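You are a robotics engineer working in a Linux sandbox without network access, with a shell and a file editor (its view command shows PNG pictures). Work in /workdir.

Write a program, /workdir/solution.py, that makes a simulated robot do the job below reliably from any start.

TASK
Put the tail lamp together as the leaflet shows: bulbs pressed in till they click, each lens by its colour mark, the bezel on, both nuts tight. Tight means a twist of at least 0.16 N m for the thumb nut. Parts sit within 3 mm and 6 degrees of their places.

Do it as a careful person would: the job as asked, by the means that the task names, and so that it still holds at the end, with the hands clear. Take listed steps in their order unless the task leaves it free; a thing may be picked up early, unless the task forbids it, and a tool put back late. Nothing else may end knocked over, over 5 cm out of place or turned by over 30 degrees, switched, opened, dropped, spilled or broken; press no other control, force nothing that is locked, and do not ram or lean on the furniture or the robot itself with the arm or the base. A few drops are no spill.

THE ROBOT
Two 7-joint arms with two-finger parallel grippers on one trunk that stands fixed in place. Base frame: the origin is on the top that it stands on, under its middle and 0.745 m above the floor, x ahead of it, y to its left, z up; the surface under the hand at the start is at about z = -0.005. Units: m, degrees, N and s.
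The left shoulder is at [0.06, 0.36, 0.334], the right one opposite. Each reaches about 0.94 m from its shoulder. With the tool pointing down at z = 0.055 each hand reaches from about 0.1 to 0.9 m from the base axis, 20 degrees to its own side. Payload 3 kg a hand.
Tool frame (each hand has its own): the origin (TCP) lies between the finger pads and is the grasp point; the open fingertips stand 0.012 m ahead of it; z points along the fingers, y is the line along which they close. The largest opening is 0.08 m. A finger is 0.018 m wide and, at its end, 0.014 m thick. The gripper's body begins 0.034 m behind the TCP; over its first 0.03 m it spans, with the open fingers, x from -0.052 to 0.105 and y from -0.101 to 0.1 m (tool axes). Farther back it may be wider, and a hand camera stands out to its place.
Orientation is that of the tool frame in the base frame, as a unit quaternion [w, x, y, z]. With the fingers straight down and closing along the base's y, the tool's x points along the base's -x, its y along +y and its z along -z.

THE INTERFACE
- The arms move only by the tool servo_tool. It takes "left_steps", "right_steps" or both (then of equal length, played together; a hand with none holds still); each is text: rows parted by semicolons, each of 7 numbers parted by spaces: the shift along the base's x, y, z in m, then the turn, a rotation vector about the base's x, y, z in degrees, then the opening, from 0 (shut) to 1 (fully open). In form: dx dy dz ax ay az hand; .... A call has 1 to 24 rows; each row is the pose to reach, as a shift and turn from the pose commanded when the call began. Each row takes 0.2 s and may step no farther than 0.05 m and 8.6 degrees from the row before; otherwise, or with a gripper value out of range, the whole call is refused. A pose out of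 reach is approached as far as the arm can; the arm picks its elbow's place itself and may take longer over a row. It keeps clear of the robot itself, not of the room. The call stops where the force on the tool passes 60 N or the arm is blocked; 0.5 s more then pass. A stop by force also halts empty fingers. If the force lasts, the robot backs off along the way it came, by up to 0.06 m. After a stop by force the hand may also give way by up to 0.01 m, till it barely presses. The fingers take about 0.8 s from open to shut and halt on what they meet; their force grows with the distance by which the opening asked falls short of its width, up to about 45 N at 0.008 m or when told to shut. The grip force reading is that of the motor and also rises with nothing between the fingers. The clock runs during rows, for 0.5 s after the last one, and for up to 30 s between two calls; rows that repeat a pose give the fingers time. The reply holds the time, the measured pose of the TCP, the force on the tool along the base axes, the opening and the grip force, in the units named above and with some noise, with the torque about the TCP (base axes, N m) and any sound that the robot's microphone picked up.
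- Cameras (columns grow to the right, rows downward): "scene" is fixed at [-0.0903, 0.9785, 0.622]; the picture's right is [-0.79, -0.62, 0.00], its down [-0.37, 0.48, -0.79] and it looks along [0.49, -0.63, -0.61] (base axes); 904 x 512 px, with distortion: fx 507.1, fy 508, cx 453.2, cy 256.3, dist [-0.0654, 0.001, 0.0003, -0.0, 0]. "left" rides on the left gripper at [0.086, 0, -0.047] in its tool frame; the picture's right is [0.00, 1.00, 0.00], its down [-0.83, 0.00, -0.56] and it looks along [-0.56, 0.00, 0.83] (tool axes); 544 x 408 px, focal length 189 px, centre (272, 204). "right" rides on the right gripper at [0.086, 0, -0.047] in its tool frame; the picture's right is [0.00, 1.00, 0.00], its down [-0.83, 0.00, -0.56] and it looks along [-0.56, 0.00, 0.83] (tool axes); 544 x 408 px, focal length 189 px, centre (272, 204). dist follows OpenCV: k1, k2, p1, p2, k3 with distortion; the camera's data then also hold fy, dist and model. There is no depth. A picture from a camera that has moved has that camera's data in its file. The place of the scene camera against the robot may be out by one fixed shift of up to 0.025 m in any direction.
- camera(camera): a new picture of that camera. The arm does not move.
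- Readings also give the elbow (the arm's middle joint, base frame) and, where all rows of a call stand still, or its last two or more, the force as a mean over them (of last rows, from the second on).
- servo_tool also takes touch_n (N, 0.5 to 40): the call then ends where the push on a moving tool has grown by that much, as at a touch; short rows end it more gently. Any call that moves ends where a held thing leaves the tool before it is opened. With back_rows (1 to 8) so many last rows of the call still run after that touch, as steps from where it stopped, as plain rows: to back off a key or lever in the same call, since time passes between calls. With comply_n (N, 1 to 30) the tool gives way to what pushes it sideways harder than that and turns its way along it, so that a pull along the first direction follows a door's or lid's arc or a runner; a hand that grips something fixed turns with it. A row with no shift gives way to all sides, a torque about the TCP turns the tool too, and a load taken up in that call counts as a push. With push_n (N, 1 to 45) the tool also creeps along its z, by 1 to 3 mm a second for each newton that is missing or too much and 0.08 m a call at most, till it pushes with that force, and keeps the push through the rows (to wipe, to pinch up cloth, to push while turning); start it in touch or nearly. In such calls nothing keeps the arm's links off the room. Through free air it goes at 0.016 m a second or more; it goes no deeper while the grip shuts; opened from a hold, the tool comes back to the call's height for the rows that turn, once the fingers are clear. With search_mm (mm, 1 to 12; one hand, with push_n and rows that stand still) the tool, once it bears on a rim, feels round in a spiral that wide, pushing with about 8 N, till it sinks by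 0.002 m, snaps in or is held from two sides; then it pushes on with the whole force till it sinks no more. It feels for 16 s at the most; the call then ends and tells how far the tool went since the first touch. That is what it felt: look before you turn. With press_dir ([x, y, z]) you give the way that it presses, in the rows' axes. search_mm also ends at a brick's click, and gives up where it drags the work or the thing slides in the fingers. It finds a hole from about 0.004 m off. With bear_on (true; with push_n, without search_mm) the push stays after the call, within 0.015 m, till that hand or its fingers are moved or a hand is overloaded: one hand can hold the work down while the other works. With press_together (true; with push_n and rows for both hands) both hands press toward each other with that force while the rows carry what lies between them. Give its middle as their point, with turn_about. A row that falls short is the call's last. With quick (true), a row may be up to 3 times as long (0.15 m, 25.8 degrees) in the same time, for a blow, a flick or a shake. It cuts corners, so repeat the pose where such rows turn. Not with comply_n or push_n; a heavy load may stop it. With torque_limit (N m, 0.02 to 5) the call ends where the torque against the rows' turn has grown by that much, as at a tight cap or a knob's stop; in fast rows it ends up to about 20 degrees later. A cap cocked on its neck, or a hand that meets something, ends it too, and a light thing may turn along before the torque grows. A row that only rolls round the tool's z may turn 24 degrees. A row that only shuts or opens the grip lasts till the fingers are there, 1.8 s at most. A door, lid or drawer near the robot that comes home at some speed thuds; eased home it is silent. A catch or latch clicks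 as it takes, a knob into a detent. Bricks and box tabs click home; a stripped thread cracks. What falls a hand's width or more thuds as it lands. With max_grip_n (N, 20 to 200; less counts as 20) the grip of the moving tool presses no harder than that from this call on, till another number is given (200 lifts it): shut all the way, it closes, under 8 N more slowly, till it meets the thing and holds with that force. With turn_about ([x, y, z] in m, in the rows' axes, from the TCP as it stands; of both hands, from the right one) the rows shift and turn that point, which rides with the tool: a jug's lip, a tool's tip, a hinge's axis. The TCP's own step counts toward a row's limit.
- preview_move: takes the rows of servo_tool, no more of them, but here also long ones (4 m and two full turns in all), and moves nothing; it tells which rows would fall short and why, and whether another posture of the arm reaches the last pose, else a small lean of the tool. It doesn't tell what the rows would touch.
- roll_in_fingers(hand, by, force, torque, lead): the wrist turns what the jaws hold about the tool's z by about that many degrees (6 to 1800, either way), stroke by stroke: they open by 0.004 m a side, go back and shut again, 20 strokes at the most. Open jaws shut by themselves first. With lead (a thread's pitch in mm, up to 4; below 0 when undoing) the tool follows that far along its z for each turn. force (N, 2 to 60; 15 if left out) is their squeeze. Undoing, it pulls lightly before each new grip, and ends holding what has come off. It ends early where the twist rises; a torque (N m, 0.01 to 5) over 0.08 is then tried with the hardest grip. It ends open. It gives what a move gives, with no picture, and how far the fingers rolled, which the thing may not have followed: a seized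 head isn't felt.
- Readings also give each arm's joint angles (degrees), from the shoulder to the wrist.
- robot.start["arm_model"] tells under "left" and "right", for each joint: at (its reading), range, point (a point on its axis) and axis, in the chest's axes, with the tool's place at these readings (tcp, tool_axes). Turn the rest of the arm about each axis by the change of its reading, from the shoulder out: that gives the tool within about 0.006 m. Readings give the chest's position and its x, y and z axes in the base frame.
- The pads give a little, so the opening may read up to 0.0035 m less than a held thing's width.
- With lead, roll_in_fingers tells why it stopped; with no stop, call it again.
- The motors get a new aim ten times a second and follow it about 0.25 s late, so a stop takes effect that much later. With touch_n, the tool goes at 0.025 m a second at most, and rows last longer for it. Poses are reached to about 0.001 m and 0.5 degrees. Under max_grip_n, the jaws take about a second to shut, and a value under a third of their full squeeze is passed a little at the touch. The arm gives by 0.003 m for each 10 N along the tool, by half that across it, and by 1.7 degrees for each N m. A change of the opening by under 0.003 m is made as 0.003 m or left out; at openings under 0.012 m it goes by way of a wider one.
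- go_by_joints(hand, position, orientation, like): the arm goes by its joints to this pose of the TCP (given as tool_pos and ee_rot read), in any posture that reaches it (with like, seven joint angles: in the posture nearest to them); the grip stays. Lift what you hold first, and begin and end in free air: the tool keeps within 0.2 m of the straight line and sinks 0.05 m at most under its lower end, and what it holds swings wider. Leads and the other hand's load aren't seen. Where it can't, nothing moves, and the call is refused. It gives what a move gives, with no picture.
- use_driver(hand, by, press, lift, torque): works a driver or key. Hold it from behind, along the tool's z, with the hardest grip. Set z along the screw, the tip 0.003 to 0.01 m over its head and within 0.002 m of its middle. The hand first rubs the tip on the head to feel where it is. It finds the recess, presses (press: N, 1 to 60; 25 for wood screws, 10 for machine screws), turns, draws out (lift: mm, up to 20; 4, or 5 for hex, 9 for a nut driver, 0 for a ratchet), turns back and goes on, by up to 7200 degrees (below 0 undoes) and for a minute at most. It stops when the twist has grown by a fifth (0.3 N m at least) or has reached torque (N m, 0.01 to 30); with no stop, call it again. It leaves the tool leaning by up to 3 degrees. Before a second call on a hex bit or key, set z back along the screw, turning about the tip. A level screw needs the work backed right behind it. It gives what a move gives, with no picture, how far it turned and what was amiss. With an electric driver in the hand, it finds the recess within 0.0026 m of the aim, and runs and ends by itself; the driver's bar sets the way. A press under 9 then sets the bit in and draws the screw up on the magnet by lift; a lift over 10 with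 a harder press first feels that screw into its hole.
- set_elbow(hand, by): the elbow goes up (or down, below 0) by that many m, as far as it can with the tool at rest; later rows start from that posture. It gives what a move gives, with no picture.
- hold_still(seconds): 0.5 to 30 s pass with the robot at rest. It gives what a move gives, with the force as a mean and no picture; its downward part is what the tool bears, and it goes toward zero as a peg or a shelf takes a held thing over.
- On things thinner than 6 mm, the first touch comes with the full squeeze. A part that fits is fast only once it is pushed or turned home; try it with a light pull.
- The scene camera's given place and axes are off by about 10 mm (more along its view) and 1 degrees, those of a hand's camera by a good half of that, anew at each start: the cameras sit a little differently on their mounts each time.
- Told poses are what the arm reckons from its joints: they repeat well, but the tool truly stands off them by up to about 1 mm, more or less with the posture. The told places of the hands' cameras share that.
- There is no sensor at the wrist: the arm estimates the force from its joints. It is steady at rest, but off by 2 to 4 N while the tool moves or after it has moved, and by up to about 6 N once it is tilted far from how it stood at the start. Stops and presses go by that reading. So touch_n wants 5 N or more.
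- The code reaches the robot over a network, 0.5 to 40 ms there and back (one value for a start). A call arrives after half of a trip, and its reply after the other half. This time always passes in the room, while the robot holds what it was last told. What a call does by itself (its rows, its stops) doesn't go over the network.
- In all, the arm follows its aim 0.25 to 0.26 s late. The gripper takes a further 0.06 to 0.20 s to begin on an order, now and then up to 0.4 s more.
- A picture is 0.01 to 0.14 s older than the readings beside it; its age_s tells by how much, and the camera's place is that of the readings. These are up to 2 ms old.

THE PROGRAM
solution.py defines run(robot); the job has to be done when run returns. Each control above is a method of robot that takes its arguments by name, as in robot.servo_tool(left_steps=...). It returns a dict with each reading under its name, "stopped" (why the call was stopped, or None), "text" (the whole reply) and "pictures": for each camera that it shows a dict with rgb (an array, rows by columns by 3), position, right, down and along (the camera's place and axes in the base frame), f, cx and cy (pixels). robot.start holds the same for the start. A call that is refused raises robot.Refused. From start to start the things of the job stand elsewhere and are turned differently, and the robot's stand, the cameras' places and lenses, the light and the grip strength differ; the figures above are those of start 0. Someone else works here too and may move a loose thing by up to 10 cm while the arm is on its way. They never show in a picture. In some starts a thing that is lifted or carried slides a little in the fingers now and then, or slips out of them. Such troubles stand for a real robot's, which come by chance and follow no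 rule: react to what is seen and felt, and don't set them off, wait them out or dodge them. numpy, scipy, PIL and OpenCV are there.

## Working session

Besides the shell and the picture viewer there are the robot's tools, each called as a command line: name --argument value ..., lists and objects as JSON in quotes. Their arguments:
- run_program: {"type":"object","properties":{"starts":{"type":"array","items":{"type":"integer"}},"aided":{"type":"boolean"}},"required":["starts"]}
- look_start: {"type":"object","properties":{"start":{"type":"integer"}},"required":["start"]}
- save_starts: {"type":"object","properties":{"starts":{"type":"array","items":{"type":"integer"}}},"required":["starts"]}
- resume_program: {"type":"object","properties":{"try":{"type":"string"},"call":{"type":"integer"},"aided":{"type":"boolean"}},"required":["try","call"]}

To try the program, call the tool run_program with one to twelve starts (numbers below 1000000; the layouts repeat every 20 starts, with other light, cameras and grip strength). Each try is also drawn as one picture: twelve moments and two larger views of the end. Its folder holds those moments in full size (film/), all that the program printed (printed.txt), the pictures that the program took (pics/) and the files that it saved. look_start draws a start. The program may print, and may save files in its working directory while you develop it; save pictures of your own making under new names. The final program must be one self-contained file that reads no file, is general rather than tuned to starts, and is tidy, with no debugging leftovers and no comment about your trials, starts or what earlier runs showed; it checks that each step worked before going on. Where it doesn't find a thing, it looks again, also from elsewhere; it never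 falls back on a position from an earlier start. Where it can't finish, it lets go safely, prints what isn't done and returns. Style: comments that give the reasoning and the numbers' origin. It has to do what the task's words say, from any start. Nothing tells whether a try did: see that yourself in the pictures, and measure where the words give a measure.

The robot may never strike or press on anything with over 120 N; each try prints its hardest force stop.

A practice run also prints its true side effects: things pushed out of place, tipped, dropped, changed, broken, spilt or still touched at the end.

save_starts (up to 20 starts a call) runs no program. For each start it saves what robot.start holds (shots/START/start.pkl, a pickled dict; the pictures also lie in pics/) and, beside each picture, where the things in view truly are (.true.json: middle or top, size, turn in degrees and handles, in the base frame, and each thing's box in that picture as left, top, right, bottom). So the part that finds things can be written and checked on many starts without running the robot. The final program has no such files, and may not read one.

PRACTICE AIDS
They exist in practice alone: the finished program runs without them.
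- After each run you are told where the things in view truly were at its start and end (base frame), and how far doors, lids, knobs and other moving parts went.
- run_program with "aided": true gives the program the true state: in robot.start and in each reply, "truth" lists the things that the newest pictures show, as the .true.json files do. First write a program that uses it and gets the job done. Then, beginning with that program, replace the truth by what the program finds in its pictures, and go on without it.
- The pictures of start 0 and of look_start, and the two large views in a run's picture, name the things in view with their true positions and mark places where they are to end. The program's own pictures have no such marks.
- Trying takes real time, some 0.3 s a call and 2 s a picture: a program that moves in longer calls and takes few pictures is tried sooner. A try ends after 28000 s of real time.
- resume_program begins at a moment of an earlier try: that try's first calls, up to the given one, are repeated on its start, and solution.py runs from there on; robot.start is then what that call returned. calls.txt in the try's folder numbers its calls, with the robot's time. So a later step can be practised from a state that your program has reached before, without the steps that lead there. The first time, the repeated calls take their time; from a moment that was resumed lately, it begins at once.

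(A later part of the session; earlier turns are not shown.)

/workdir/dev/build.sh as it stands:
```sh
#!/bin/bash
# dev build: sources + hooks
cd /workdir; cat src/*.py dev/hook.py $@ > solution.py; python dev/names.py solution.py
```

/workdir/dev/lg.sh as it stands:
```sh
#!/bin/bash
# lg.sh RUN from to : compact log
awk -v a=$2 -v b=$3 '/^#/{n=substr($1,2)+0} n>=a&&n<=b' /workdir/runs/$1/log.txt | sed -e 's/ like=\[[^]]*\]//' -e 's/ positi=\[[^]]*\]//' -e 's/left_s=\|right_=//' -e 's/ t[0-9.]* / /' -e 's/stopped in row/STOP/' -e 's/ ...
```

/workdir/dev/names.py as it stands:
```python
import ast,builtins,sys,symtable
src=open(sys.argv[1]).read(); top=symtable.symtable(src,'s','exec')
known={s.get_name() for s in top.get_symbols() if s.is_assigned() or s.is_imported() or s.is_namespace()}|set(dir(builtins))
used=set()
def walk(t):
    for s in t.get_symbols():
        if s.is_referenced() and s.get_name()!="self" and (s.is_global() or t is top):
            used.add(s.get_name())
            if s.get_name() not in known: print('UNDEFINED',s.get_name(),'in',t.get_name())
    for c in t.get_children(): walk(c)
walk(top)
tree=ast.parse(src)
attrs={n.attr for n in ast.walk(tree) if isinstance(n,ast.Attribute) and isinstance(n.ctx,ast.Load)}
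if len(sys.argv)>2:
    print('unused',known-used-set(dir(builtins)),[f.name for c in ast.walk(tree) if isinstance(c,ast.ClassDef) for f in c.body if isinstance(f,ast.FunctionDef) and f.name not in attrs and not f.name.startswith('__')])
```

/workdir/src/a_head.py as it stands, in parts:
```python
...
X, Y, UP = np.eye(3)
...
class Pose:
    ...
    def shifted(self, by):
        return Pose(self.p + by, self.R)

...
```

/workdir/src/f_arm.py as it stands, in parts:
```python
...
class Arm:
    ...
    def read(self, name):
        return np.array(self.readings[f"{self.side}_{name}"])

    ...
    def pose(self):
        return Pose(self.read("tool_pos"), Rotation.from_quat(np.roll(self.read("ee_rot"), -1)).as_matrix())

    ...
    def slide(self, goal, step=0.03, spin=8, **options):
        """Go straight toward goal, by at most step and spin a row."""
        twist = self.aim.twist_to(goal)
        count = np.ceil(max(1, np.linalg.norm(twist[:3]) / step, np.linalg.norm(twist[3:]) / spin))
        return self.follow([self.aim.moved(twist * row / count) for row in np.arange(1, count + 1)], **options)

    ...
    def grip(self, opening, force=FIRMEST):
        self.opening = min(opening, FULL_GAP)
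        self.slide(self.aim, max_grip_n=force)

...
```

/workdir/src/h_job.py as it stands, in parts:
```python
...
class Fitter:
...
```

```bash
cd /workdir && python dev/sm.py '052*' | grep -E "^---|thumb|bezel|Not f|The tail|!|\[#" | grep -v 'moved into the open' | cut -c1-420
```

```text
--- 052_start207
bezel: g4.0 r0.61 h81[-0.4, 0.0, 1.9, -0.1, 0.2] h76[-0.4, 0.1, 2.3, -0.3, 0.1] h74[-0.6, 0.1, 2.3, 0.0, 0.2] s27.0 s4.2 F73/0.4
thumb: g6.6 r0.29 h82 h75 s6.0.....1o...1o.............oooooooXXXX F77/0.3
thumb: g6.6 r0.67 h81 h74 s5.8....1o.................oooooXXXX F0/0.1 F81/0.3
The tail lamp is assembled.
--- 052_start209
bulb: g6.4 r0.29 !#50 the left hand was held up on its way.
bezel: g3.0 r0.47 h84 h86[2.3, 0.0, 2.3, 0.4, 0.2] h76[2.3, -0.2, 2.4, 0.4, 0.2] s27.2 s4.2 F73/0.5
thumb: g6.6 r0.54 h71 h69 s5.7.................1o....oooooXXooXXXX F0/0.4 F74/1.4
thumb: g6.3 r0.21 h75 h84 s5.5..........1o.........1o1o.oXooXoXXXoXXXX F60/0.1
The tail lamp is assembled.
--- 052_start210
red: g6.4 r0.46 [#433 LEFT TOOL] !#439 the red lens has slipped out of the fingers.
bezel: g3.3 r0.53 h74[0.5, -0.4, 2.3, 0.8, -0.4] h73[0.6, -0.3, 2.2, 0.9, -0.4] h52[0.8, -0.5, 1.9, 0.8, -0.2] s26.6 s4.2 F78/0.4
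thumb: g6.6 r0.58 h84 h86 s5.9......1o.....1o..1Xo....1o..ooooooXXXX F79/0.3
thumb: g6.4 r0.26 h80 h85 s11.0 s6.2...1o...1o..............oooooooXXXX F83/0.2
The tail lamp is assembled.
--- 052_start211
bezel: g0.3 r0.63 h84[0.2, -0.3, 2.4, 0.1, -0.3] h85[0.5, -0.1, 2.3, -0.1, -0.2] h78[0.3, -0.4, 2.1, -0.2, -0.1] s27.1 s4.4 F79/0.5
thumb: g6.6 r0.69 [#508 LEFT TOOL] !#508 the thumb nut has slipped out of the fingers.
thumb: F0/4.6 g6.6 r0.69 h67 h70 s4.3.....1o..1o..............oooooooXXXX F0/0.4 F77/1.4
thumb: g-2.7 r0.18 [#776 LEFT TOOL] !#776 the thumb nut has slipped out of the fingers.
thumb: F0/5.4 !#868 no thumb nut is to be seen.
thumb: F0/7.8 !#890 no thumb nut is to be seen.
thumb: F0/4.6 g5.1 r0.39 [#932 reach] !#935 the thumb nut had toppled.
Not fitted: 1 thumb nut.
--- 052_start213
bezel: g3.4 r0.44 h84[0.7, -0.1, 1.8, -0.1, 0.1] h85[0.8, -0.2, 2.0, -0.1, -0.0] h77[0.5, 0.1, 2.2, -0.2, -0.1] s26.8 s4.3 F77/0.1
thumb: g6.6 r0.51 h80 h89 s5.8.......1o.1o1o....1o1o.1o....oooooooXXXX F86/0.5
thumb: g-3.1 r0.20 h78[0.2, -0.0, 14.1, -0.1, -0.1] h77[0.0, 0.0, 14.5, -0.3, -0.1] s5.8.1Xo.........1o..1o1o.1o.....oooooXXXX F81/0.5
The tail lamp is assembled.
--- 052_start215
bezel: g4.0 r0.45 h74[0.4, 0.2, 2.0, -0.1, -0.1] h79[0.3, 0.3, 1.9, -0.0, -0.0] h59[0.2, 0.1, 1.8, -0.2, -0.1] s27.0 s4.7 F69/0.4
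thumb: g6.6 r0.52 h77 h89 s5.7......................oooXXXX F80/0.2
thumb: g-3.2 r0.18 h76[0.0, 0.0, 13.6, -0.3, -0.1] h76[-0.4, 0.3, 14.0, -0.6, -0.0] s5.6.1o..........1o.1o.......oooooooXXXX F74/0.4
The tail lamp is assembled.
--- 052_start217
bezel: g3.9 r0.50 h76[0.7, 0.1, 2.4, -0.1, 0.3] h84 h59[0.5, 0.1, 2.3, -0.0, 0.1] s27.1 s4.2 F60/0.3
thumb: g6.6 r0.55 h84 h83 s6.1......................ooooXXXX F80/0.2
thumb: g-3.3 r0.20 fo0.17 !#650 the thumb nut is not where it was.
thumb: F0/7.4 g6.6 r0.26 h84 h83 s6.3......................ooooXXXX F80/0.5
The tail lamp is assembled.
--- 052_start219
bezel: g3.9 r0.62 h81[0.2, 0.1, 2.1, 0.5, -0.3] h84[0.3, -0.1, 2.2, 0.5, -0.2] h72[0.3, 0.1, 2.4, 0.3, -0.1] s26.7 s4.1 F83/0.4
thumb: g6.6 r0.67 h77 h86 s5.9......................ooooXXXX F84/0.1
thumb: g6.6 r0.29 h74 h70 s10.9 s10.9 SEARCH[6.0, 1.2, 0.4]......................ooooXXoXXXX F84/0.3
The tail lamp is assembled.
```

```bash
cd /workdir && grep -n -i "force\b\|stopped by\|60 N" runs/052_start209/log.txt | cut -c1-330 | head; echo; dev/lg.sh 052_start209 40 52 260
```

```text
50:#46 t69.6 servo l left_s=1x[0 0 0 0 0 0 0] max_gr=30 -> [0.3121 0.2238 0.0165] F[-0.9 -1.4 -0.1] Tz0.25 g0.0619/31.9 q[18 25 22 148 132 -12 -51] stopped in row 1 (left hand): the force on the tool passed i stops so far: 1, the hardest at 60 N
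51:#47 t70.1 servo l left_s=3x[0 0 0.01 0 0 0 0] -> [0.3126 0.2238 0.0165] F[0.8 0.2 -0.6] Tz0.2 g0.0619/31.9 q[18 25 22 148 132 -12 -51] stopped in row 1 (left hand): the force on the tool passed i stops so far: 2, the hardest at 60 N
52:#48 t70.8 servo l left_s=2x[0 0 -0.0043 0 0 0 0] touch_=10 -> [0.3127 0.2239 0.0164] F[0.3 0.3 -1.3] Tz-0.23 g0.062/32.4 q[17 26 22 148 132 -13 -51] stopped in row 1 (left hand): the force on the tool changed  stops so far: 2, the hardest at 60 N
53:#49 t72.5 servo l left_s=1x[0 0 0 0 0 0 0.9] max_gr=200 -> [0.3125 0.2235 0.0163] F[-0.1 -0.9 1.5] Tz-0.01 g0.072/0.6 q[18 26 22 148 132 -13 -51]  stops so far: 2, the hardest at 60 N
54:#50 t74.0 servo l left_s=5x[0 0 0.0953 0 0 0 0.9] -> [0.3114 0.2235 0.1112] F[-1.6 -1.8 -1.0] Tz-0.2 g0.072/0.0 q[-18 15 54 147 152 -27 -76]  stops so far: 2, the hardest at 60 N
56:#52 t76.3 servo l left_s=1x[-0.0193 0.0104 0.0083 0.17 0.19 -0 0.9] -> [0.2925 0.2337 0.1201] F[-0.9 -2.7 0.2] Tz-0.26 g0.072/0.1 q[-25 11 60 150 159 -27 -82]  stops so far: 2, the hardest at 60 N
57:#53 t77.8 go_by l positi=[0.223 0.151 0.12] like=[4.0 9.0 53.0 150.0 162.0 -26.0 -87.873] -> [0.2225 0.1509 0.1201] F[-1.6 -1.3 -0.5] Tz0.02 g0.072/0.0 q[2 9 55 150 162 -26 -86]  stops so far: 2, the hardest at 60 N
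58:#54 t79.0 go_by l positi=[0.289 0.159 0.115] like=[9.314 6.771 47.486 152.4 138.857 -19.2 -80.314] -> [0.289 0.1591 0.1153] F[-0.3 -2.4 -0.4] Tz0.02 g0.072/0.1 q[9 7 48 153 139 -19 -80]  stops so far: 2, the hardest at 60 N
59:#55 t80.3 go_by l positi=[0.337 0.144 0.123] like=[16.429 4.143 39.571 155.0 115.714 -12.5 -74.429] -> [0.3368 0.1431 0.122] F[-0.3 -0.6 -0.3] Tz0.06 g0.072/0.0 q[15 4 41 155 115 -12 -73]  stops so far: 2, the hardest at 60 N
60:#56 t81.5 go_by l positi=[0.359 0.115 0.132] like=[23.543 1.514 31.657 157.6 92.571 -5.8 -68.543] -> [0.3587 0.116 0.1322] F[-0.6 -0.6 1.6] Tz0.04 g0.072/0.0 q[20 1 35 158 91 -5 -68]  stops so far: 2, the hardest at 60 N

#40 l 1x[0 0 0 0 0 0 0.98] max_gr=200 -> [0.3127 0.2235 0.112] F[-1.9 -1.2 0.2] Tz-0.02 g0.0799/0.1 q[-15 14 50 146 155 -27 -79]  
#41 l 20x[0 0 -0.0583 0 0 0 0.98] touch_=6 -> [0.3123 0.2232 0.0529] F[-0.8 -0.7 -0.1] Tz0.11 g0.0799/0.0 q[3 22 35 147 140 -19 -61]  
#43 shot 8
  follow 0.77 [-0.1  0.  -0.1]
    truth lamp body [0.312, 0.223, 0.015] err [ 0.4  0.3 -0.4] tilt 0 0.2 yaw 44.0 44.0
#44 l 1x[-0.0001 0 0 0 0 0 0.98] -> [0.3123 0.2232 0.0532] F[-0.8 -0.8 0.1] Tz0.12 g0.0799/0.0 q[3 22 35 147 140 -19 -61]  
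#45 l 13x[0 0 -0.0363 0 0 0 0.98] touch_=6 -> [0.3126 0.2237 0.0168] F[-0.8 -1.8 0.1] Tz0.03 g0.0799/0.2 q[17 26 22 147 132 -13 -51]  
#46 l 1x[0 0 0 0 0 0 0] max_gr=30 -> [0.3121 0.2238 0.0165] F[-0.9 -1.4 -0.1] Tz0.25 g0.0619/31.9 q[18 25 22 148 132 -12 -51] STOP 1 passed i
#47 l 3x[0 0 0.01 0 0 0 0] -> [0.3126 0.2238 0.0165] F[0.8 0.2 -0.6] Tz0.2 g0.0619/31.9 q[18 25 22 148 132 -12 -51] STOP 1 passed i
#48 l 2x[0 0 -0.0043 0 0 0 0] touch_=10 -> [0.3127 0.2239 0.0164] F[0.3 0.3 -1.3] Tz-0.23 g0.062/32.4 q[17 26 22 148 132 -13 -51] STOP 1 changed 
#49 l 1x[0 0 0 0 0 0 0.9] max_gr=200 -> [0.3125 0.2235 0.0163] F[-0.1 -0.9 1.5] Tz-0.01 g0.072/0.6 q[18 26 22 148 132 -13 -51] 
#50 l 5x[0 0 0.0953 0 0 0 0.9] -> [0.3114 0.2235 0.1112] F[-1.6 -1.8 -1.0] Tz-0.2 g0.072/0.0 q[-18 15 54 147 152 -27 -76] 
Setback: the left hand was held up on its way.
#52 l 1x[-0.0193 0.0104 0.0083 0.17 0.19 -0 0.9] -> [0.2925 0.2337 0.1201] F[-0.9 -2.7 0.2] Tz-0.26 g0.072/0.1 q[-25 11 60 150 159 -27 -82] 
```

```bash
cd /workdir && awk '/^#765 /,0' runs/052_start211/log.txt | grep -v "go_by\| shot " | cut -c1-300
```

```text
#765 t1148.7 servo l left_s=4x[-0.0812 0.0203 -0.0358 0 0 -0 0.48] -> [0.2361 0.3157 0.0844] F[-0.5 -1.8 -1.2] Tz-0.02 g0.0383/0.0 q[61 4 -54 164 -164 -14 -48]  
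  follow 0.75 [ 0.3 -0.5 -0. ]
  grasp -2.7 6.5 False [  0.182 -14.158 154.158]
#768 t1150.6 servo l left_s=1x[0.0003 -0.0005 0.0003 0 0 0 0.48] -> [0.2361 0.3157 0.0844] F[-0.5 -1.9 -1.0] Tz-0.02 g0.0383/0.0 q[61 4 -54 164 -164 -14 -48]  
#769 t1151.3 servo l left_s=1x[0 0 0 0 0 0 0.48] max_gr=200 -> [0.2361 0.3157 0.0844] F[-0.5 -1.8 -1.0] Tz0.0 g0.0383/0.0 q[61 4 -54 164 -164 -14 -48]  
#770 t1154.9 servo l left_s=15x[0 0 -0.042 0 0 0 0.48] touch_=6 -> [0.2359 0.3149 0.0427] F[-1.4 -1.1 -0.4] Tz0.05 g0.0383/0.1 q[8 11 -12 167 -136 -3 -88]  
  follow 0.84 [ 0.7  0.3 -0. ]
    truth thumb nut [0.236, 0.318, 0.012] err [ 1.  -2.2  1.3] tilt 0 0.0 yaw -57.0 0.8
#773 t1156.7 servo l left_s=1x[0.0007 0.0003 0 0 0 0 0.48] -> [0.237 0.3156 0.0429] F[-1.3 -1.2 0.6] Tz-0.07 g0.0383/0.0 q[8 11 -12 167 -136 -3 -88]  
#774 t1158.4 servo l left_s=6x[0 0 -0.0152 0 0 0 0.48] touch_=6 -> [0.2369 0.3158 0.027] F[-1.5 0.3 1.7] Tz0.08 g0.0383/0.1 q[-4 15 0 165 -141 0 -83]  
#775 t1160.0 servo l left_s=1x[0 0 0 0 0 0 0] max_gr=30 -> [0.2369 0.3157 0.027] F[-1.7 0.1 1.7] Tz0.06 g0.0223/28.6 q[-4 15 0 165 -141 0 -83]  
#776 t1161.2 servo l left_s=3x[0 0 0.0576 0 0 0 0] -> [0.2361 0.3153 0.0751] F[0.0 -1.4 -1.5] Tz-0.08 g0.005/0.1 q[59 7 -58 166 -150 -12 -68] stopped in row 3 (left hand): the held thing left the tool;  
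Setback: the thumb nut has slipped out of the fingers.
#778 t1163.5 servo l left_s=1x[0 0 0.0094 0 0 0 0] -> [0.2363 0.3146 0.0849] F[-1.9 -0.8 -2.3] Tz-0.22 g0.0/18.9 q[70 5 -65 165 -159 -14 -55]  
#779 t1164.8 servo l left_s=4x[0.0808 -0.0205 0.0355 0.22 -0.08 -0 0] -> [0.3173 0.2947 0.1196] F[-1.4 -0.8 -0.5] Tz-0.08 g0.0/18.9 q[75 14 -70 151 -151 -28 -60]  
  sight thumb nut [(0.47, [0.2469, 0.3354, 0.0156], 90)]
  sight ring [(0.85, [0.2482, 0.5293, 0.0144], 0), (0.84, [0.2585, 0.3995, 0.0144], 0), (0.82, [0.2533, 0.4645, 0.0144], 0)]
== thumb nut
  filled 0.0 0.0 [-3.4  0.6 -4.1] 0.1
    truth thumb nut [0.248, 0.337, 0.015] err [ 134.9 -151.    21.4] tilt 90 0.0 yaw -31.0 21.6
#809 t1204.3 servo l left_s=1x[0 0 0 0 0 0 0.43] max_gr=200 -> [0.3032 0.1085 0.2401] F[-0.3 -2.2 -0.2] Tz-0.08 g0.034/0.0 q[44 -28 3 161 2 46 75]  
#819 t1219.1 servo l left_s=3x[-0.0748 0.0087 -0.0302 0 -0 0 0.43] -> [0.2484 0.3375 0.0898] F[1.1 -1.3 0.2] Tz-0.06 g0.034/0.1 q[71 6 -72 164 -159 -16 -50]  
  follow 0.87 [-0.7  0.2  0. ]
  grasp 1.6 5.0 True [  0.189  -6.618 156.541]
#822 t1220.9 servo l left_s=1x[-0.0006 0.0002 -0.0004 0 0 -1.69 0.43] -> [0.248 0.3383 0.09] F[0.4 -1.8 -1.5] Tz-0.11 g0.034/0.0 q[70 6 -72 164 -160 -15 -51]  
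#823 t1221.7 servo l left_s=1x[0 0 0 0 0 0 0.43] max_gr=200 -> [0.248 0.3383 0.09] F[0.3 -1.7 -1.5] Tz-0.11 g0.034/0.0 q[71 6 -72 164 -160 -16 -51]  
#824 t1225.2 servo l left_s=15x[0 0 -0.0425 0 0 0 0.43] touch_=6 -> [0.2484 0.3381 0.0467] F[-0.4 -0.2 0.9] Tz-0.13 g0.034/0.0 q[10 10 -23 168 -129 -5 -94]  
  follow 0.79 [ 1.1  0.9 -0. ]
    truth thumb nut [0.248, 0.337, 0.015] err [-0.6 -0.5  0.6] tilt 90 90.0 yaw -31.0 43.3
#827 t1227.0 servo l left_s=1x[0.0011 0.0009 0 -0 0 0 0.43] -> [0.2492 0.3386 0.0468] F[-1.2 -1.0 1.7] Tz-0.1 g0.034/0.1 q[10 10 -23 168 -129 -5 -94]  
#828 t1229.3 servo l left_s=9x[0 0 -0.0265 0 0 0 0.43] touch_=6 -> [0.2495 0.339 0.02] F[-0.4 -1.8 1.7] Tz-0.04 g0.034/0.0 q[-14 17 2 164 -138 1 -84]  
#829 t1230.8 servo l left_s=1x[0 0 0 0 0 0 0] max_gr=30 -> [0.2496 0.339 0.0201] F[1.0 -1.4 1.1] Tz0.0 g0.0179/29.0 q[-14 17 2 164 -138 1 -84]  
#830 t1232.7 servo l left_s=4x[0 0 0.0697 0 0 0 0] -> [0.2488 0.3385 0.0906] F[0.5 -0.4 -1.3] Tz-0.01 g0.0179/28.3 q[68 5 -70 163 -161 -16 -50]  
  spot 0.13413909431997625
#831 t1233.9 servo l left_s=3x[0.0745 -0.0082 0.03 0 -0 -0 0] -> [0.3238 0.3307 0.1199] F[-0.9 0.7 -1.7] Tz0.03 g0.0179/28.8 q[70 14 -73 151 -149 -28 -60]  
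#841 t1247.2 servo l left_s=2x[0.0167 -0.0513 -0.01 -0 0 0 0] -> [0.1805 -0.0106 0.1147] F[-1.3 -0.3 -2.7] Tz-0.14 g0.0179/27.6 q[69 0 3 158 0 22 -90]  
#842 t1252.6 servo l left_s=24x[0 0 -0.0705 0 0 0 0] touch_=6 -> [0.18 -0.0104 0.0446] F[-0.1 0.8 -0.6] Tz0.04 g0.0179/28.1 q[71 15 1 156 -1 9 -89]  
#843 t1255.4 servo l left_s=15x[0 0 -0.0441 0 0 0 0] touch_=6 -> [0.1803 -0.0107 0.0165] F[-1.0 -0.6 -0.2] Tz-0.05 g0.0179/28.2 q[71 21 0 155 -2 5 -88] stopped in row 12 (left hand): the force on the tool changed 
#844 t1256.3 servo l left_s=1x[0 0 0 0 0 0 0.35] max_gr=200 -> [0.1803 -0.0107 0.0165] F[-1.0 -0.7 -0.5] Tz-0.05 g0.0279/0.1 q[71 21 0 155 -2 5 -88]  
#845 t1257.8 servo l left_s=5x[0 0 0.0985 0 0 0 0.35] -> [0.1798 -0.0097 0.1149] F[-0.4 -2.5 -1.7] Tz-0.07 g0.0279/0.1 q[69 0 3 158 0 21 -90]  
Setback: the thumb nut had to be moved into the open.
#847 t1260.3 servo l left_s=2x[-0.0167 0.0513 0.01 0 0 -0 0.35] -> [0.1632 0.0409 0.1246] F[-0.9 -1.6 -1.9] Tz-0.04 g0.0279/0.0 q[69 -9 4 168 2 21 -91]  
  sight thumb nut [(0.37, [0.1819, -0.0106, 0.0116], 90)]
  sight ring [(0.84, [0.2482, 0.5293, 0.0144], 0), (0.83, [0.2585, 0.3998, 0.0144], 0), (0.8, [0.2534, 0.4645, 0.0144], 0)]
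== thumb nut
  filled 0.0 0.0 [ 0.1  2.4 -4.8] 0.2
    truth thumb nut [0.183, 0.108, 0.035] err [199.6  78.7   1.3] tilt 0 0.0 yaw 28.0 21.8
Setback: no thumb nut is to be seen.
  sight thumb nut [(0.39, [0.1803, -0.0105, 0.0116], 90)]
  sight ring [(0.85, [0.2483, 0.5292, 0.0144], 0), (0.83, [0.2586, 0.3998, 0.0144], 0), (0.81, [0.2534, 0.4645, 0.0144], 0)]
== thumb nut
  filled 0.0 0.0 [ 0.3  0.5 -7.8] 0.1
    truth thumb nut [0.183, 0.108, 0.035] err [199.4  78.6   1.3] tilt 0 0.0 yaw 28.0 21.8
Setback: no thumb nut is to be seen.
  sight thumb nut [(0.5, [0.1804, -0.0103, 0.0116], 90)]
  sight ring [(0.85, [0.2482, 0.5294, 0.0144], 0), (0.83, [0.2587, 0.3996, 0.0144], 0), (0.81, [0.2533, 0.4647, 0.0144], 0)]
== thumb nut
  filled 0.0 0.0 [-4.   0.4 -2.3] 0.1
    truth thumb nut [0.183, 0.108, 0.035] err [199.9  78.2   1.3] tilt 0 0.0 yaw 28.0 21.7
#913 t1352.5 servo l left_s=1x[0 0 0 0 0 0 0.48] max_gr=200 -> [0.3035 0.1087 0.2398] F[-1.3 -1.0 1.2] Tz0.08 g0.0389/0.0 q[44 -28 3 161 2 46 75]  
#915 t1355.8 servo l left_s=2x[0.0159 -0.0488 -0.01 -11.88 -5.28 -0 0.48] -> [0.18 -0.0064 0.115] F[-0.5 0.3 1.1] Tz-0.17 g0.0389/0.0 q[63 0 6 166 -16 2 19]  
  follow 0.77 [ 1.1 -0.6 -0. ]
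  grasp 5.1 1.2 False [  0.387 -71.826   6.183]
#918 t1357.7 servo l left_s=1x[0.0011 -0.0006 0 -0 -0 0.41 0.48] -> [0.181 -0.0073 0.1152] F[-0.2 0.2 -0.7] Tz0.07 g0.0389/0.1 q[63 0 6 166 -17 2 20]  
#919 t1358.4 servo l left_s=1x[0 0 0 0 0 0 0.48] max_gr=200 -> [0.1809 -0.0073 0.1151] F[-0.3 0.2 -0.7] Tz0.06 g0.0389/0.0 q[63 0 6 166 -17 2 20]  
#920 t1363.9 servo l left_s=24x[0 0 -0.0693 0 0 0 0.48] touch_=6 -> [0.1813 -0.0073 0.045] F[-0.3 0.2 1.7] Tz-0.01 g0.0389/0.1 q[91 20 -28 160 -42 -13 43]  
#921 t1364.6 servo l left_s=1x[0 0 -0.0029 0 0 0 0.48] touch_=6 -> [0.1815 -0.0075 0.0431] F[-0.5 -0.3 -1.8] Tz0.04 g0.0389/0.0 q[91 20 -28 159 -42 -14 43]  
  follow 0.89 [-0.1 -0.6 -0. ]
    truth thumb nut [0.182, -0.009, 0.011] err [-0.6 -2.4  0.6] tilt 90 90.0 yaw 18.0 -80.0
#924 t1366.4 servo l left_s=1x[-0.0001 -0.0006 0 0 0 0 0.48] -> [0.1806 -0.0081 0.0431] F[-1.1 -1.1 -1.1] Tz0.04 g0.0389/0.0 q[92 20 -28 159 -42 -14 43]  
#925 t1368.8 servo l left_s=9x[0 0 -0.0265 0 0 0 0.48] touch_=6 -> [0.1812 -0.0083 0.0159] F[-0.7 -0.3 0.7] Tz0.03 g0.0389/0.0 q[93 28 -28 157 -39 -19 42]  
#926 t1370.1 servo l left_s=1x[0 0 0 0 0 0 0] max_gr=30 -> [0.1812 -0.0084 0.0168] F[-0.4 -0.2 -0.1] Tz-0.13 g0.0223/28.6 q[93 27 -28 158 -39 -19 42]  
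#927 t1372.4 servo l left_s=5x[0 0 0.0987 0 0 0 0] -> [0.1806 -0.0091 0.115] F[-0.3 0.6 -0.7] Tz0.15 g0.0222/27.7 q[65 0 3 165 -19 2 22]  
  spot 0.13423089663112567
  tip 0.020050544501819128 [   0.402  -71.114 -100.   ]
#928 t1373.6 servo l left_s=2x[-0.0164 0.0502 0.01 11.84 5.36 0 0] -> [0.1644 0.0407 0.1252] F[0.2 -1.3 -1.1] Tz0.07 g0.0222/27.9 q[69 -9 3 168 1 21 6]  
#930 t1378.0 servo l left_s=3x[0.0216 -0.063 -0.01 -0 0 0 0] -> [0.1898 -0.0203 0.1146] F[-0.5 -0.1 -1.5] Tz-0.11 g0.0222/27.5 q[73 2 -2 156 0 22 -100]  
#931 t1381.0 servo l left_s=12x[0 0 0 8.5 -54.34 0 0] -> [0.1895 -0.0202 0.115] F[-0.3 -0.4 -3.3] Tz0.22 g0.0222/27.8 q[87 11 2 147 -68 59 -26]  
#932 t1383.3 servo l left_s=24x[0 0 -0.0705 0 0 0 0] touch_=6 -> [0.19 -0.0203 0.1094] F[0.6 0.7 -0.7] Tz-0.16 g0.0222/28.0 q[43 17 46 146 -75 69 -22]  left hand out of reach, approached as far as the arm can: row 4 (row 4: the arm would meet the robot's body; short by 0.006 m and 0.0 degrees)
#933 t1384.3 servo l left_s=1x[0 0 0 0 0 0 0.4] max_gr=200 -> [0.1903 -0.0202 0.1088] F[-0.9 0.7 -1.1] Tz-0.15 g0.0322/0.2 q[43 17 46 146 -76 69 -22]  
#934 t1385.0 servo l left_s=1x[0 0 0.0056 0 0 0 0.4] -> [0.19 -0.0205 0.1147] F[1.8 -1.2 -1.5] Tz-0.01 g0.0322/0.1 q[42 16 46 146 -74 68 -23]  
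#935 t1387.9 servo l left_s=12x[0 0 0 -8.5 54.34 -0 0.4] -> [0.1892 -0.0203 0.1144] F[-1.1 -1.5 -0.7] Tz-0.14 g0.0322/0.0 q[16 4 54 156 -2 22 -100]  
Setback: the thumb nut had toppled.
#937 t1390.6 servo l left_s=3x[-0.0216 0.063 0.01 0 -0 0 0.4] -> [0.1687 0.0424 0.1247] F[0.6 -1.1 -0.4] Tz-0.02 g0.0322/0.2 q[25 -13 53 166 31 25 -123]  
Not fitted: 1 thumb nut.
```

```bash
cd /workdir && grep -n "hardest at 74" runs/052_start209/log.txt | head -1 | cut -c1-300; sed -n '44,49p' runs/052_start209/calls.txt | cut -c1-400; grep -n "move body" runs/052_start209/log.txt; awk '/^#90 /,/^#125 /' runs/052_start209/log.txt | grep -v "go_by\| shot " | cut -c1-260
```

```text
112:#102 t152.2 servo l left_s=1x[0 0 0 0 0 0 0] max_gr=30 -> [0.3081 0.2239 0.0217] F[-10.7 2.9 7.3] Tz0.05 g0.0617/31.7 q[13 27 28 147 131 -18 -50] stopped in row 1 (left hand): the force on the tool passed i stops so far: 3, the hardest at 74 N
44 64.5 s servo_tool
45 67.7 s servo_tool
46 69.6 s servo_tool
47 70.1 s servo_tool
48 70.8 s servo_tool
49 72.5 s servo_tool
27:  move body [-0.01  0.    0.    0.    0.    5.  ]
89:  move body [-0.01  0.    0.    0.    0.    5.  ]
#92 t137.9 servo l left_s=1x[0.0192 -0.0103 -0.0083 -0 -0 -0 0.98] -> [0.3124 0.2237 0.1117] F[-1.6 -0.3 1.9] Tz0.11 g0.079/0.0 q[-17 15 53 146 154 -27 -77]  stops so far: 2, the hardest at 60 N
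  follow 0.75 [ 0.  -0.1  0. ]
  grasp 6.4 0.0 False [  0.287 -28.346  71.953]
#95 t139.7 servo l left_s=1x[0 -0.0001 0 -0 0 -0.12 0.98] -> [0.3127 0.2237 0.1116] F[-1.5 -0.9 1.6] Tz0.11 g0.079/0.1 q[-17 15 53 146 153 -27 -77]  stops so far: 2, the hardest at 60 N
#96 t140.4 servo l left_s=1x[0 0 0 0 0 0 0.98] max_gr=200 -> [0.3126 0.2237 0.1116] F[-1.6 -0.8 1.8] Tz0.11 g0.079/0.0 q[-17 15 53 146 153 -27 -77]  stops so far: 2, the hardest at 60 N
#97 t144.9 servo l left_s=20x[0 0 -0.0583 0 0 0 0.98] touch_=6 -> [0.3129 0.2237 0.0532] F[-0.9 -1.7 0.5] Tz0.12 g0.079/0.1 q[2 22 37 148 137 -19 -59]  stops so far: 2, the hardest at 60 N
  follow 0.75 [-0.3 -0.  -0.3]
    truth lamp body [0.312, 0.223, 0.015] err [ 0.1  0.8 -0.6] tilt 0 0.2 yaw 43.0 43.6
#100 t146.7 servo l left_s=1x[-0.0003 -0 0 0 0 0 0.98] -> [0.3128 0.2236 0.0534] F[-1.0 -1.9 0.6] Tz0.12 g0.079/0.1 q[2 22 37 148 137 -19 -59]  stops so far: 2, the hardest at 60 N
#101 t149.8 servo l left_s=13x[0 0 -0.0365 0 0 0 0.98] touch_=6 -> [0.3121 0.224 0.0166] F[-1.2 -0.6 0.8] Tz-0.09 g0.079/0.0 q[17 26 24 148 130 -13 -48]  stops so far: 2, the hardest at 60 N
#102 t152.2 servo l left_s=1x[0 0 0 0 0 0 0] max_gr=30 -> [0.3081 0.2239 0.0217] F[-10.7 2.9 7.3] Tz0.05 g0.0617/31.7 q[13 27 28 147 131 -18 -50] stopped in row 1 (left hand): the force on the tool passed i stops so far: 3, the hardest at 74 N
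#103 t153.4 servo l left_s=3x[0 0 0.01 0 0 0 0] -> [0.3121 0.2237 0.0273] F[-0.8 -0.1 -10.2] Tz-0.18 g0.0617/32.3 q[12 24 28 148 131 -15 -50]  stops so far: 3, the hardest at 74 N
#104 t154.3 servo l left_s=2x[-0.0097 -0.0003 0.0003 -0.06 0.17 5.13 0] -> [0.3014 0.2234 0.0272] F[-2.1 -0.6 -13.4] Tz-0.03 g0.0617/32.3 q[14 24 27 149 133 -14 -47]  stops so far: 3, the hardest at 74 N
#105 t156.0 servo l left_s=7x[0 0 -0.0198 0 0 0 0] touch_=10 -> [0.3028 0.2231 0.0171] F[-0.7 -1.6 -12.8] Tz-0.08 g0.0619/31.9 q[18 25 23 149 131 -12 -44] stopped in row 6 (left hand): the force on the tool changed  stops so far: 3, the hardest at 74 N
#106 t156.9 servo l left_s=1x[0 0 0 0 0 0 0.9] max_gr=200 -> [0.3014 0.2232 0.0165] F[0.4 -2.0 0.7] Tz-0.07 g0.072/0.1 q[19 25 22 149 131 -12 -44]  stops so far: 3, the hardest at 74 N
#107 t158.4 servo l left_s=5x[0 0 0.0934 0 0 0 0.9] -> [0.3018 0.2231 0.1096] F[-0.8 -0.9 -1.0] Tz0.0 g0.072/0.1 q[-20 15 57 148 152 -26 -70]  stops so far: 3, the hardest at 74 N
#108 t159.2 servo l left_s=1x[-0.0034 0.0005 0.0009 2.32 1.51 0.24 0.9] -> [0.2988 0.2244 0.1103] F[-1.6 -1.0 0.7] Tz0.11 g0.072/0.0 q[-17 16 56 148 150 -29 -66]  stops so far: 3, the hardest at 74 N
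  body 0.73 [ 1.1 -0.3  0.   0.  -0.   0. ]
#111 t161.8 servo l left_s=1x[0 0 0 0 0 0 0.51] max_gr=200 -> [0.299 0.2244 0.1103] F[-1.6 -1.1 0.5] Tz0.1 g0.0409/0.1 q[-17 16 56 148 150 -29 -66]  stops so far: 3, the hardest at 74 N
#112 t162.5 servo l left_s=1x[-0.0084 0.0048 0.0095 -2.17 -1.83 0.01 0.51] -> [0.2906 0.2282 0.1199] F[-0.6 -0.8 -0.5] Tz-0.15 g0.0409/0.1 q[-25 11 62 150 158 -26 -74]  stops so far: 3, the hardest at 74 N
#114 t166.5 servo l left_s=2x[0.0255 0.0516 -0.005 0 0 -0 0.51] -> [0.203 0.6493 0.1148] F[-1.0 -2.0 -0.5] Tz0.0 g0.0409/0.0 q[-102 18 46 139 153 -31 -75]  stops so far: 3, the hardest at 74 N
  follow 0.84 [-0.   0.5  0. ]
  grasp 6.4 0.0 False [ 0.323 63.697 76.303]
#117 t168.4 servo l left_s=1x[-0 0.0005 0 0 0 0 0.51] -> [0.2029 0.649 0.1149] F[-0.7 -1.9 -0.5] Tz0.0 g0.0409/0.1 q[-102 18 46 140 154 -30 -75]  stops so far: 3, the hardest at 74 N
#118 t169.1 servo l left_s=1x[0 0 0 0 0 0 0.51] max_gr=200 -> [0.2029 0.649 0.1149] F[-0.9 -1.9 -0.3] Tz0.0 g0.0409/0.1 q[-102 18 46 140 154 -30 -75]  stops so far: 3, the hardest at 74 N
#119 t173.4 servo l left_s=19x[0 0 -0.0547 0 0 0 0.51] touch_=6 -> [0.2028 0.6495 0.0603] F[-0.1 -0.9 0.7] Tz0.22 g0.0409/0.1 q[-90 25 35 140 143 -24 -63]  stops so far: 3, the hardest at 74 N
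  follow 0.69 [-0.7  0.1  0.1]
    truth pearl bulb [0.204, 0.649, 0.021] err [-1.6  0.6 -0.7] tilt 0 0.0 yaw -82.0 -3.3
#122 t175.2 servo l left_s=1x[-0.0007 0.0001 0 0 0 0 0.51] -> [0.2029 0.6494 0.0604] F[-0.2 -0.8 0.8] Tz0.22 g0.0409/0.1 q[-90 25 35 140 143 -24 -63]  stops so far: 3, the hardest at 74 N
#123 t177.7 servo l left_s=10x[0 0 -0.0279 0 0 0 0.51] touch_=6 -> [0.2022 0.6493 0.0324] F[-1.0 -0.9 1.9] Tz0.13 g0.0409/0.0 q[-84 28 29 140 138 -20 -57]  stops so far: 3, the hardest at 74 N
#124 t178.8 servo l left_s=1x[0 0 0 0 0 0 0] max_gr=30 -> [0.2022 0.6493 0.0324] F[-1.0 -1.0 2.2] Tz0.13 g0.0235/32.3 q[-84 28 29 140 138 -20 -57]  stops so far: 3, the hardest at 74 N
#125 t180.3 servo l left_s=5x[0 0 0.0827 0 0 0 0] -> [0.2023 0.6494 0.115] F[0.9 -1.0 -0.4] Tz-0.13 g0.0235/32.1 q[-104 19 47 140 152 -31 -74]  stops so far: 3, the hardest at 74 N
```

```bash
cd /workdir && grep -l "stops so far" runs/0[3-5]*/log.txt | while read f; do echo $f; grep "stops so far" $f | awk '{k=$0; sub(/.*stops so far/,"",k); if(k!=p) print substr($0,1,170) " ..." k; p=k}'; done 2>/dev/null | tail -50
```

```text
runs/040_start12/log.txt
#585 t916.9 servo l left_s=12x[0 0 -0.0356 0 0 0 0.48] touch_=6 -> [0.2228 0.3492 0.0703] F[-0.1 -0.1 0.5] Tz0.01 g0.0384/0.0 q[49 5 -60 169 -148 -9 -63] stopped in row 2 ...: 1
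#628 t977.1 servo l left_s=12x[0 0 -0.0355 0 0 0 0.48] touch_=6 -> [0.2229 0.349 0.0693] F[1.5 -2.3 0.8] Tz0.19 g0.0384/0.2 q[48 6 -59 169 -148 -9 -62] stopped in row 3 ( ...: 2
#672 t1036.8 servo l left_s=12x[0 0 -0.0356 0 0 0 0.48] touch_=6 -> [0.2231 0.3495 0.0692] F[1.5 -0.4 -0.7] Tz0.07 g0.0384/0.1 q[48 6 -59 169 -148 -9 -63] stopped in row  ...: 3
#716 t1097.1 servo l left_s=12x[0 0 -0.0356 0 0 0 0.48] touch_=6 -> [0.2234 0.3492 0.0691] F[0.1 -1.5 -0.3] Tz0.06 g0.0384/0.0 q[47 6 -58 169 -147 -9 -65] stopped in row  ...: 4
#760 t1157.0 servo l left_s=12x[0 0 -0.0355 0 0 0 0.48] touch_=6 -> [0.2231 0.3493 0.0689] F[1.0 -0.5 0.2] Tz0.01 g0.0384/0.0 q[48 6 -59 169 -148 -9 -63] stopped in row 3 ...: 5
runs/040_start15/log.txt
#46 t71.0 servo l left_s=1x[0 0 0 0 0 0 0.9] max_gr=200 -> [0.3185 0.3149 0.0138] F[0.0 0.0 1.4] Tz-0.13 g0.0718/0.1 q[8 23 17 154 124 -8 7] stopped in row 1 (left hand): ...: 1, the hardest at 60 N
runs/040_start18/log.txt
#46 t73.1 servo l left_s=1x[0 0 0 0 0 0 0.9] max_gr=200 -> [0.3236 0.2213 0.0122] F[-0.6 0.0 -0.6] Tz0.13 g0.0719/0.0 q[38 27 -21 144 -136 -14 -96] stopped in row 1 (left ...: 1, the hardest at 60 N
runs/041_start18/log.txt
#2 t944.4 servo l left_s=1x[0 0 0 -0 0 6 0.38] -> [0.3546 0.119 0.0351] F[1.7 0.4 -1.5] Tz0.0 g0.0304/0.1 q[42 16 -2 157 4 6 -24]  stops so far: 1, the hardest at 60 N ...: 1, the hardest at 60 N
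runs/042_start12/log.txt
#1 t917.0 servo l left_s=19x[0 0 -0.0558 0 0 0 0.48] touch_=6 -> [0.2231 0.3491 0.0692] F[1.1 -0.2 0.8] Tz-0.03 g0.0384/0.1 q[47 6 -59 169 -147 -9 -64] stopped in row 3 ( ...: 1
#2 t918.1 servo l left_s=18x[0 0 -0.0522 0 0 0 0.48] touch_=6 -> [0.2231 0.3491 0.0692] F[1.8 0.8 -0.3] Tz-0.03 g0.0384/0.1 q[47 6 -59 170 -147 -9 -64] stopped in row 2 ( ...: 2
#3 t919.2 servo l left_s=18x[0 0 -0.0522 0 0 0 0.48] touch_=6 -> [0.2231 0.3491 0.0691] F[1.5 -0.9 -0.2] Tz-0.05 g0.0384/0.0 q[47 6 -59 170 -147 -9 -64] stopped in row 2  ...: 3
#4 t920.3 servo l left_s=18x[0 0 -0.0521 0 0 0 0.48] touch_=6 -> [0.2231 0.3491 0.0691] F[1.5 -1.3 -0.2] Tz-0.09 g0.0384/0.1 q[47 6 -59 170 -147 -9 -65] stopped in row 2  ...: 4
#5 t921.4 servo l left_s=18x[0 0 -0.0521 0 0 0 0.48] touch_=6 -> [0.2231 0.3492 0.069] F[-0.2 -1.0 -0.1] Tz-0.11 g0.0384/0.1 q[47 6 -59 170 -147 -9 -65] stopped in row 2  ...: 5
#6 t922.4 servo l left_s=18x[0 0 -0.052 0 0 0 0.48] touch_=6 -> [0.2231 0.3492 0.069] F[-0.2 -0.9 -0.1] Tz-0.1 g0.0384/0.0 q[47 6 -59 170 -147 -9 -65] stopped in row 1 (l ...: 6
#8 t924.3 servo l left_s=4x[0 0 -0.0352 0 0 0 0.48] -> [0.2231 0.3493 0.072] F[0.1 -0.5 -1.5] Tz-0.2 g0.0384/0.1 q[52 5 -62 169 -150 -10 -59] stopped in row 1 (left hand) ...: 7
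#9 t925.6 servo l left_s=19x[0 0 -0.055 0 0 0 0.48] touch_=6 -> [0.2232 0.3493 0.0694] F[0.7 -0.7 0.5] Tz-0.08 g0.0384/0.1 q[48 6 -59 169 -147 -9 -64] stopped in row 3 (l ...: 8
runs/043_start12/log.txt
#3 t920.2 servo l left_s=23x[-0.0816 0.038 0 0 0 0 0.48] touch_=6 -> [0.2085 0.29 0.0651] F[1.3 -1.8 0.0] Tz-0.02 g0.0384/0.1 q[62 6 -52 169 -145 -8 -51] stopped in row 1 ...: 1
runs/051_start211/log.txt
#550 t813.9 servo l left_s=10x[0.2874 -0.06 -0.01 -1.71 12.89 0 0.48] -> [0.5232 0.2627 0.1196] F[-1.7 -1.7 0.6] Tz-0.07 g0.0386/0.0 q[12 12 0 138 4 36 -164] stopped in r ...: 1, the hardest at 60 N
#573 t855.0 servo l left_s=10x[0.2822 -0.0419 -0.01 -3.24 12.59 0 0.48] -> [0.5421 0.2896 0.1262] F[-2.6 0.2 1.7] Tz0.07 g0.0385/0.0 q[11 12 -4 136 8 37 -166] stopped in  ...: 2, the hardest at 119 N
runs/052_start209/log.txt
#46 t69.6 servo l left_s=1x[0 0 0 0 0 0 0] max_gr=30 -> [0.3121 0.2238 0.0165] F[-0.9 -1.4 -0.1] Tz0.25 g0.0619/31.9 q[18 25 22 148 132 -12 -51] stopped in row 1 (left ha ...: 1, the hardest at 60 N
#47 t70.1 servo l left_s=3x[0 0 0.01 0 0 0 0] -> [0.3126 0.2238 0.0165] F[0.8 0.2 -0.6] Tz0.2 g0.0619/31.9 q[18 25 22 148 132 -12 -51] stopped in row 1 (left hand): the f ...: 2, the hardest at 60 N
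#102 t152.2 servo l left_s=1x[0 0 0 0 0 0 0] max_gr=30 -> [0.3081 0.2239 0.0217] F[-10.7 2.9 7.3] Tz0.05 g0.0617/31.7 q[13 27 28 147 131 -18 -50] stopped in row 1 (left h ...: 3, the hardest at 74 N
```

```bash
cd /workdir && cat > dev/bodygrips.py <<'E'
import glob,re
for f in sorted(glob.glob('runs/0[3-5]*/log.txt')):
    L=open(f).read().split('\n')
    for i,l in enumerate(L):
        if 'move body' in l:
            z=None
            for j in range(i,min(i+45,len(L))):
                m=re.search(r'truth lamp body \[.*?, .*?, (.*?)\] err \[(.*?)\]',L[j])
                if m: z=float(m[1]); err=m[2]
                if 'max_gr=30' in L[j] or ('0 0 0 0 0 0 0] max_gr' in L[j]):
                    p=re.search(r'-> \[(.*?)\] F\[(.*?)\].* g(\S+)',L[j])
                    print(f[5:-8],'h',round((float(p[1].split()[2])-(z or 0)+.019)*1e3,1),'g',p[3],'F',p[2],'err',err,'STOP'*('stopped' in L[j]),'|',re.search(r' g(\S+)',L[j+1])[1],'STOP'*('stopped' in L[j+1])); break
E
python dev/bodygrips.py
```

```text
030_start10 h 20.6 g 0.0619/28.5 F -5.1 0.2 2.4 err  0.2 -0.6 -0.5  | 0.0619/27.1 
030_start13 h 21.1 g 0.0619/31.7 F -0.4 1.3 8.8 err  0.1 -0.2 -0.3  | 0.0617/32.4 
040_start15 h 20.6 g 0.0622/31.5 F 0.5 -1.8 1.4 err -0.4 -0.3 -0.7  | 0.0618/30.5 
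040_start17 h 20.2 g 0.0618/28.5 F -2.2 2.2 4.6 err -0.7 -0.1 -0.6  | 0.0618/28.0 
040_start18 h 20.2 g 0.0619/28.1 F 0.6 1.1 0.2 err  0.8  0.3 -0.7  | 0.0619/28.8 
044_start200 h 20.9 g 0.0618/31.1 F 0.3 -1.0 -1.7 err -0.7  0.  -0.6  | 0.0618/30.5 
044_start201 h 21.1 g 0.0619/27.4 F 1.5 1.0 3.7 err  1.2  0.5 -0.1  | 0.0619/28.0 
044_start202 h 20.6 g 0.0619/25.1 F -0.5 -1.4 1.1 err -0.3  0.6 -0.6  | 0.0619/25.0 
044_start218 h 20.4 g 0.0619/29.8 F -1.5 2.9 9.2 err  0.8  0.1 -0.8  | 0.0619/30.1 
047_start208 h 20.6 g 0.0619/27.2 F -0.4 2.1 2.3 err  1.1  1.2 -1.3  | 0.0619/27.0 
047_start209 h 20.5 g 0.062/32.6 F -5.3 -2.2 13.5 err  0.3  0.3 -0.3  | 0.0617/32.1 
047_start210 h 21.0 g 0.0619/27.6 F 0.7 -0.8 0.4 err -0.7 -0.9 -0.4  | 0.0619/27.2 
051_start209 h 20.3 g 0.0619/32.5 F 0.0 -0.6 0.2 err  0.2  0.2 -0.6  | 0.0617/31.9 
051_start210 h 20.7 g 0.0619/27.4 F 2.5 1.3 -0.5 err -0.8 -0.9 -0.5  | 0.0619/27.4 
051_start213 h 21.6 g 0.0618/31.4 F 2.2 0.4 1.2 err -1.1  0.3  0.2  | 0.0618/31.0 
051_start215 h 21.1 g 0.062/26.8 F 1.4 -2.7 1.7 err -0.4 -0.4 -0.3  | 0.062/26.2 
051_start217 h 20.8 g 0.0622/31.3 F -2.2 0.6 9.4 err -2.  -0.5 -0.4  | 0.0618/31.1 
052_start209 h 20.5 g 0.0619/31.9 F -0.9 -1.4 -0.1 err  0.4  0.3 -0.4 STOP | 0.0619/31.9 STOP
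052_start209 h 25.7 g 0.0617/31.7 F -10.7 2.9 7.3 err  0.1  0.8 -0.6 STOP | 0.0617/32.3 
052_start210 h 20.6 g 0.0619/27.0 F -0.2 0.9 4.6 err -0.6 -0.7 -0.6  | 0.0619/26.4 
052_start213 h 21.5 g 0.0618/31.7 F 1.0 -0.7 0.8 err -0.6  0.2  0.1  | 0.0618/31.7 
052_start215 h 21.5 g 0.062/27.5 F 0.1 -0.1 -0.2 err -0.7 -0.1 -0.1  | 0.062/26.7 
052_start217 h 20.9 g 0.0622/30.7 F -1.7 0.4 5.9 err -1.9 -0.5 -0.5  | 0.0618/30.7 
```

```bash
cd /workdir && cat > dev/t4.py <<'E'

def _run(robot):
    f=Fitter(robot); a=f.left; base=a.aim
    out=sys.__stdout__
    for dz in (0,0.001,0.002,-0.0005):
        for dy in (0,0.001,-0.001):
          for force in (30,25):
            a.slide(base.shifted(dz*UP+dy*base.R[:,1]))
            a.grip(0,force); r=dict(a.readings)
            print('RES',dz,dy,force,a.pose.p,r['left_wrist_force'],r['left_finger_gap'],r['left_finger_force'],r['stopped'],[l for l in r['text'].split('\n') if 'so far' in l])
            a.grip(0.078,force); r=dict(a.readings)
            if r['stopped']: print('RES open',r['stopped'])
E
dev/build.sh dev/t4.py
```

```text
(no output)
```

resume_program --try "052_start209" --call 45 --aided true

```text
start 209: the program ran to its end; ended at 155 s after 72 calls; force stops 4, the hardest at 63 N; side effects: none; picture: runs/053_start209/film.png
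truly, at the start (base frame, m): lamp body middle [0.312, 0.223, 0.015], turned 44.0 degrees; orange lens middle [0.314, 0.548, 0.024], turned -82.0 degrees; red lens middle [0.291, 0.716, 0.024], turned -82.0 degrees; white lens middle [0.312, 0.633, 0.024], turned -82.0 degrees; chrome bezel middle [0.323, -0.033, 0.011], turned 11.0 degrees; pearl bulb middle [0.207, 0.688, 0.012], turned 7.0 degrees; pearl bulb middle [0.204, 0.649, 0.021], turned -82.0 degrees; pearl bulb middle [0.245, 0.599, 0.012], turned 115.0 degrees; thumb nut middle [0.243, 0.457, 0.005], turned -6.0 degrees; thumb nut middle [0.318, -0.11, 0.009], turned -79.0 degrees; tail lamp leaflet middle [0.577, 0.242, 0.129], turned -80.0 degrees; black parts tray middle [0.329, -0.062, 0.003], turned -79.0 degrees; black parts tray middle [0.263, 0.626, 0.003], turned -82.0 degrees
truly, at the end (base frame, m): lamp body middle [0.305, 0.215, 0.015], turned 44.0 degrees; orange lens middle [0.314, 0.548, 0.024], turned -82.0 degrees; red lens middle [0.291, 0.716, 0.024], turned -82.0 degrees; white lens middle [0.312, 0.633, 0.024], turned -82.0 degrees; chrome bezel middle [0.323, -0.033, 0.011], turned 11.0 degrees; pearl bulb middle [0.207, 0.688, 0.012], turned 7.0 degrees; pearl bulb middle [0.204, 0.649, 0.021], turned -82.0 degrees; pearl bulb middle [0.245, 0.599, 0.012], turned 115.0 degrees; thumb nut middle [0.243, 0.457, 0.005], turned -6.0 degrees; tail lamp leaflet middle [0.577, 0.242, 0.129], turned -80.0 degrees; black parts tray middle [0.329, -0.062, 0.003], turned -79.0 degrees; black parts tray middle [0.263, 0.626, 0.003], turned -82.0 degrees; red t-shirt middle [0.366, -0.297, 0.025], its own corners (two of the hem, then the upper outer ends) [[0.388, -0.305, 0.002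], [0.358, -0.295, 0.053], [0.266, -0.309, 0.001], [0.46, -0.282, 0.001]], the middle of its top edge [0.263, -0.224, 0.004], 23% lying open
calls 72 shots 0 cpu 0
```

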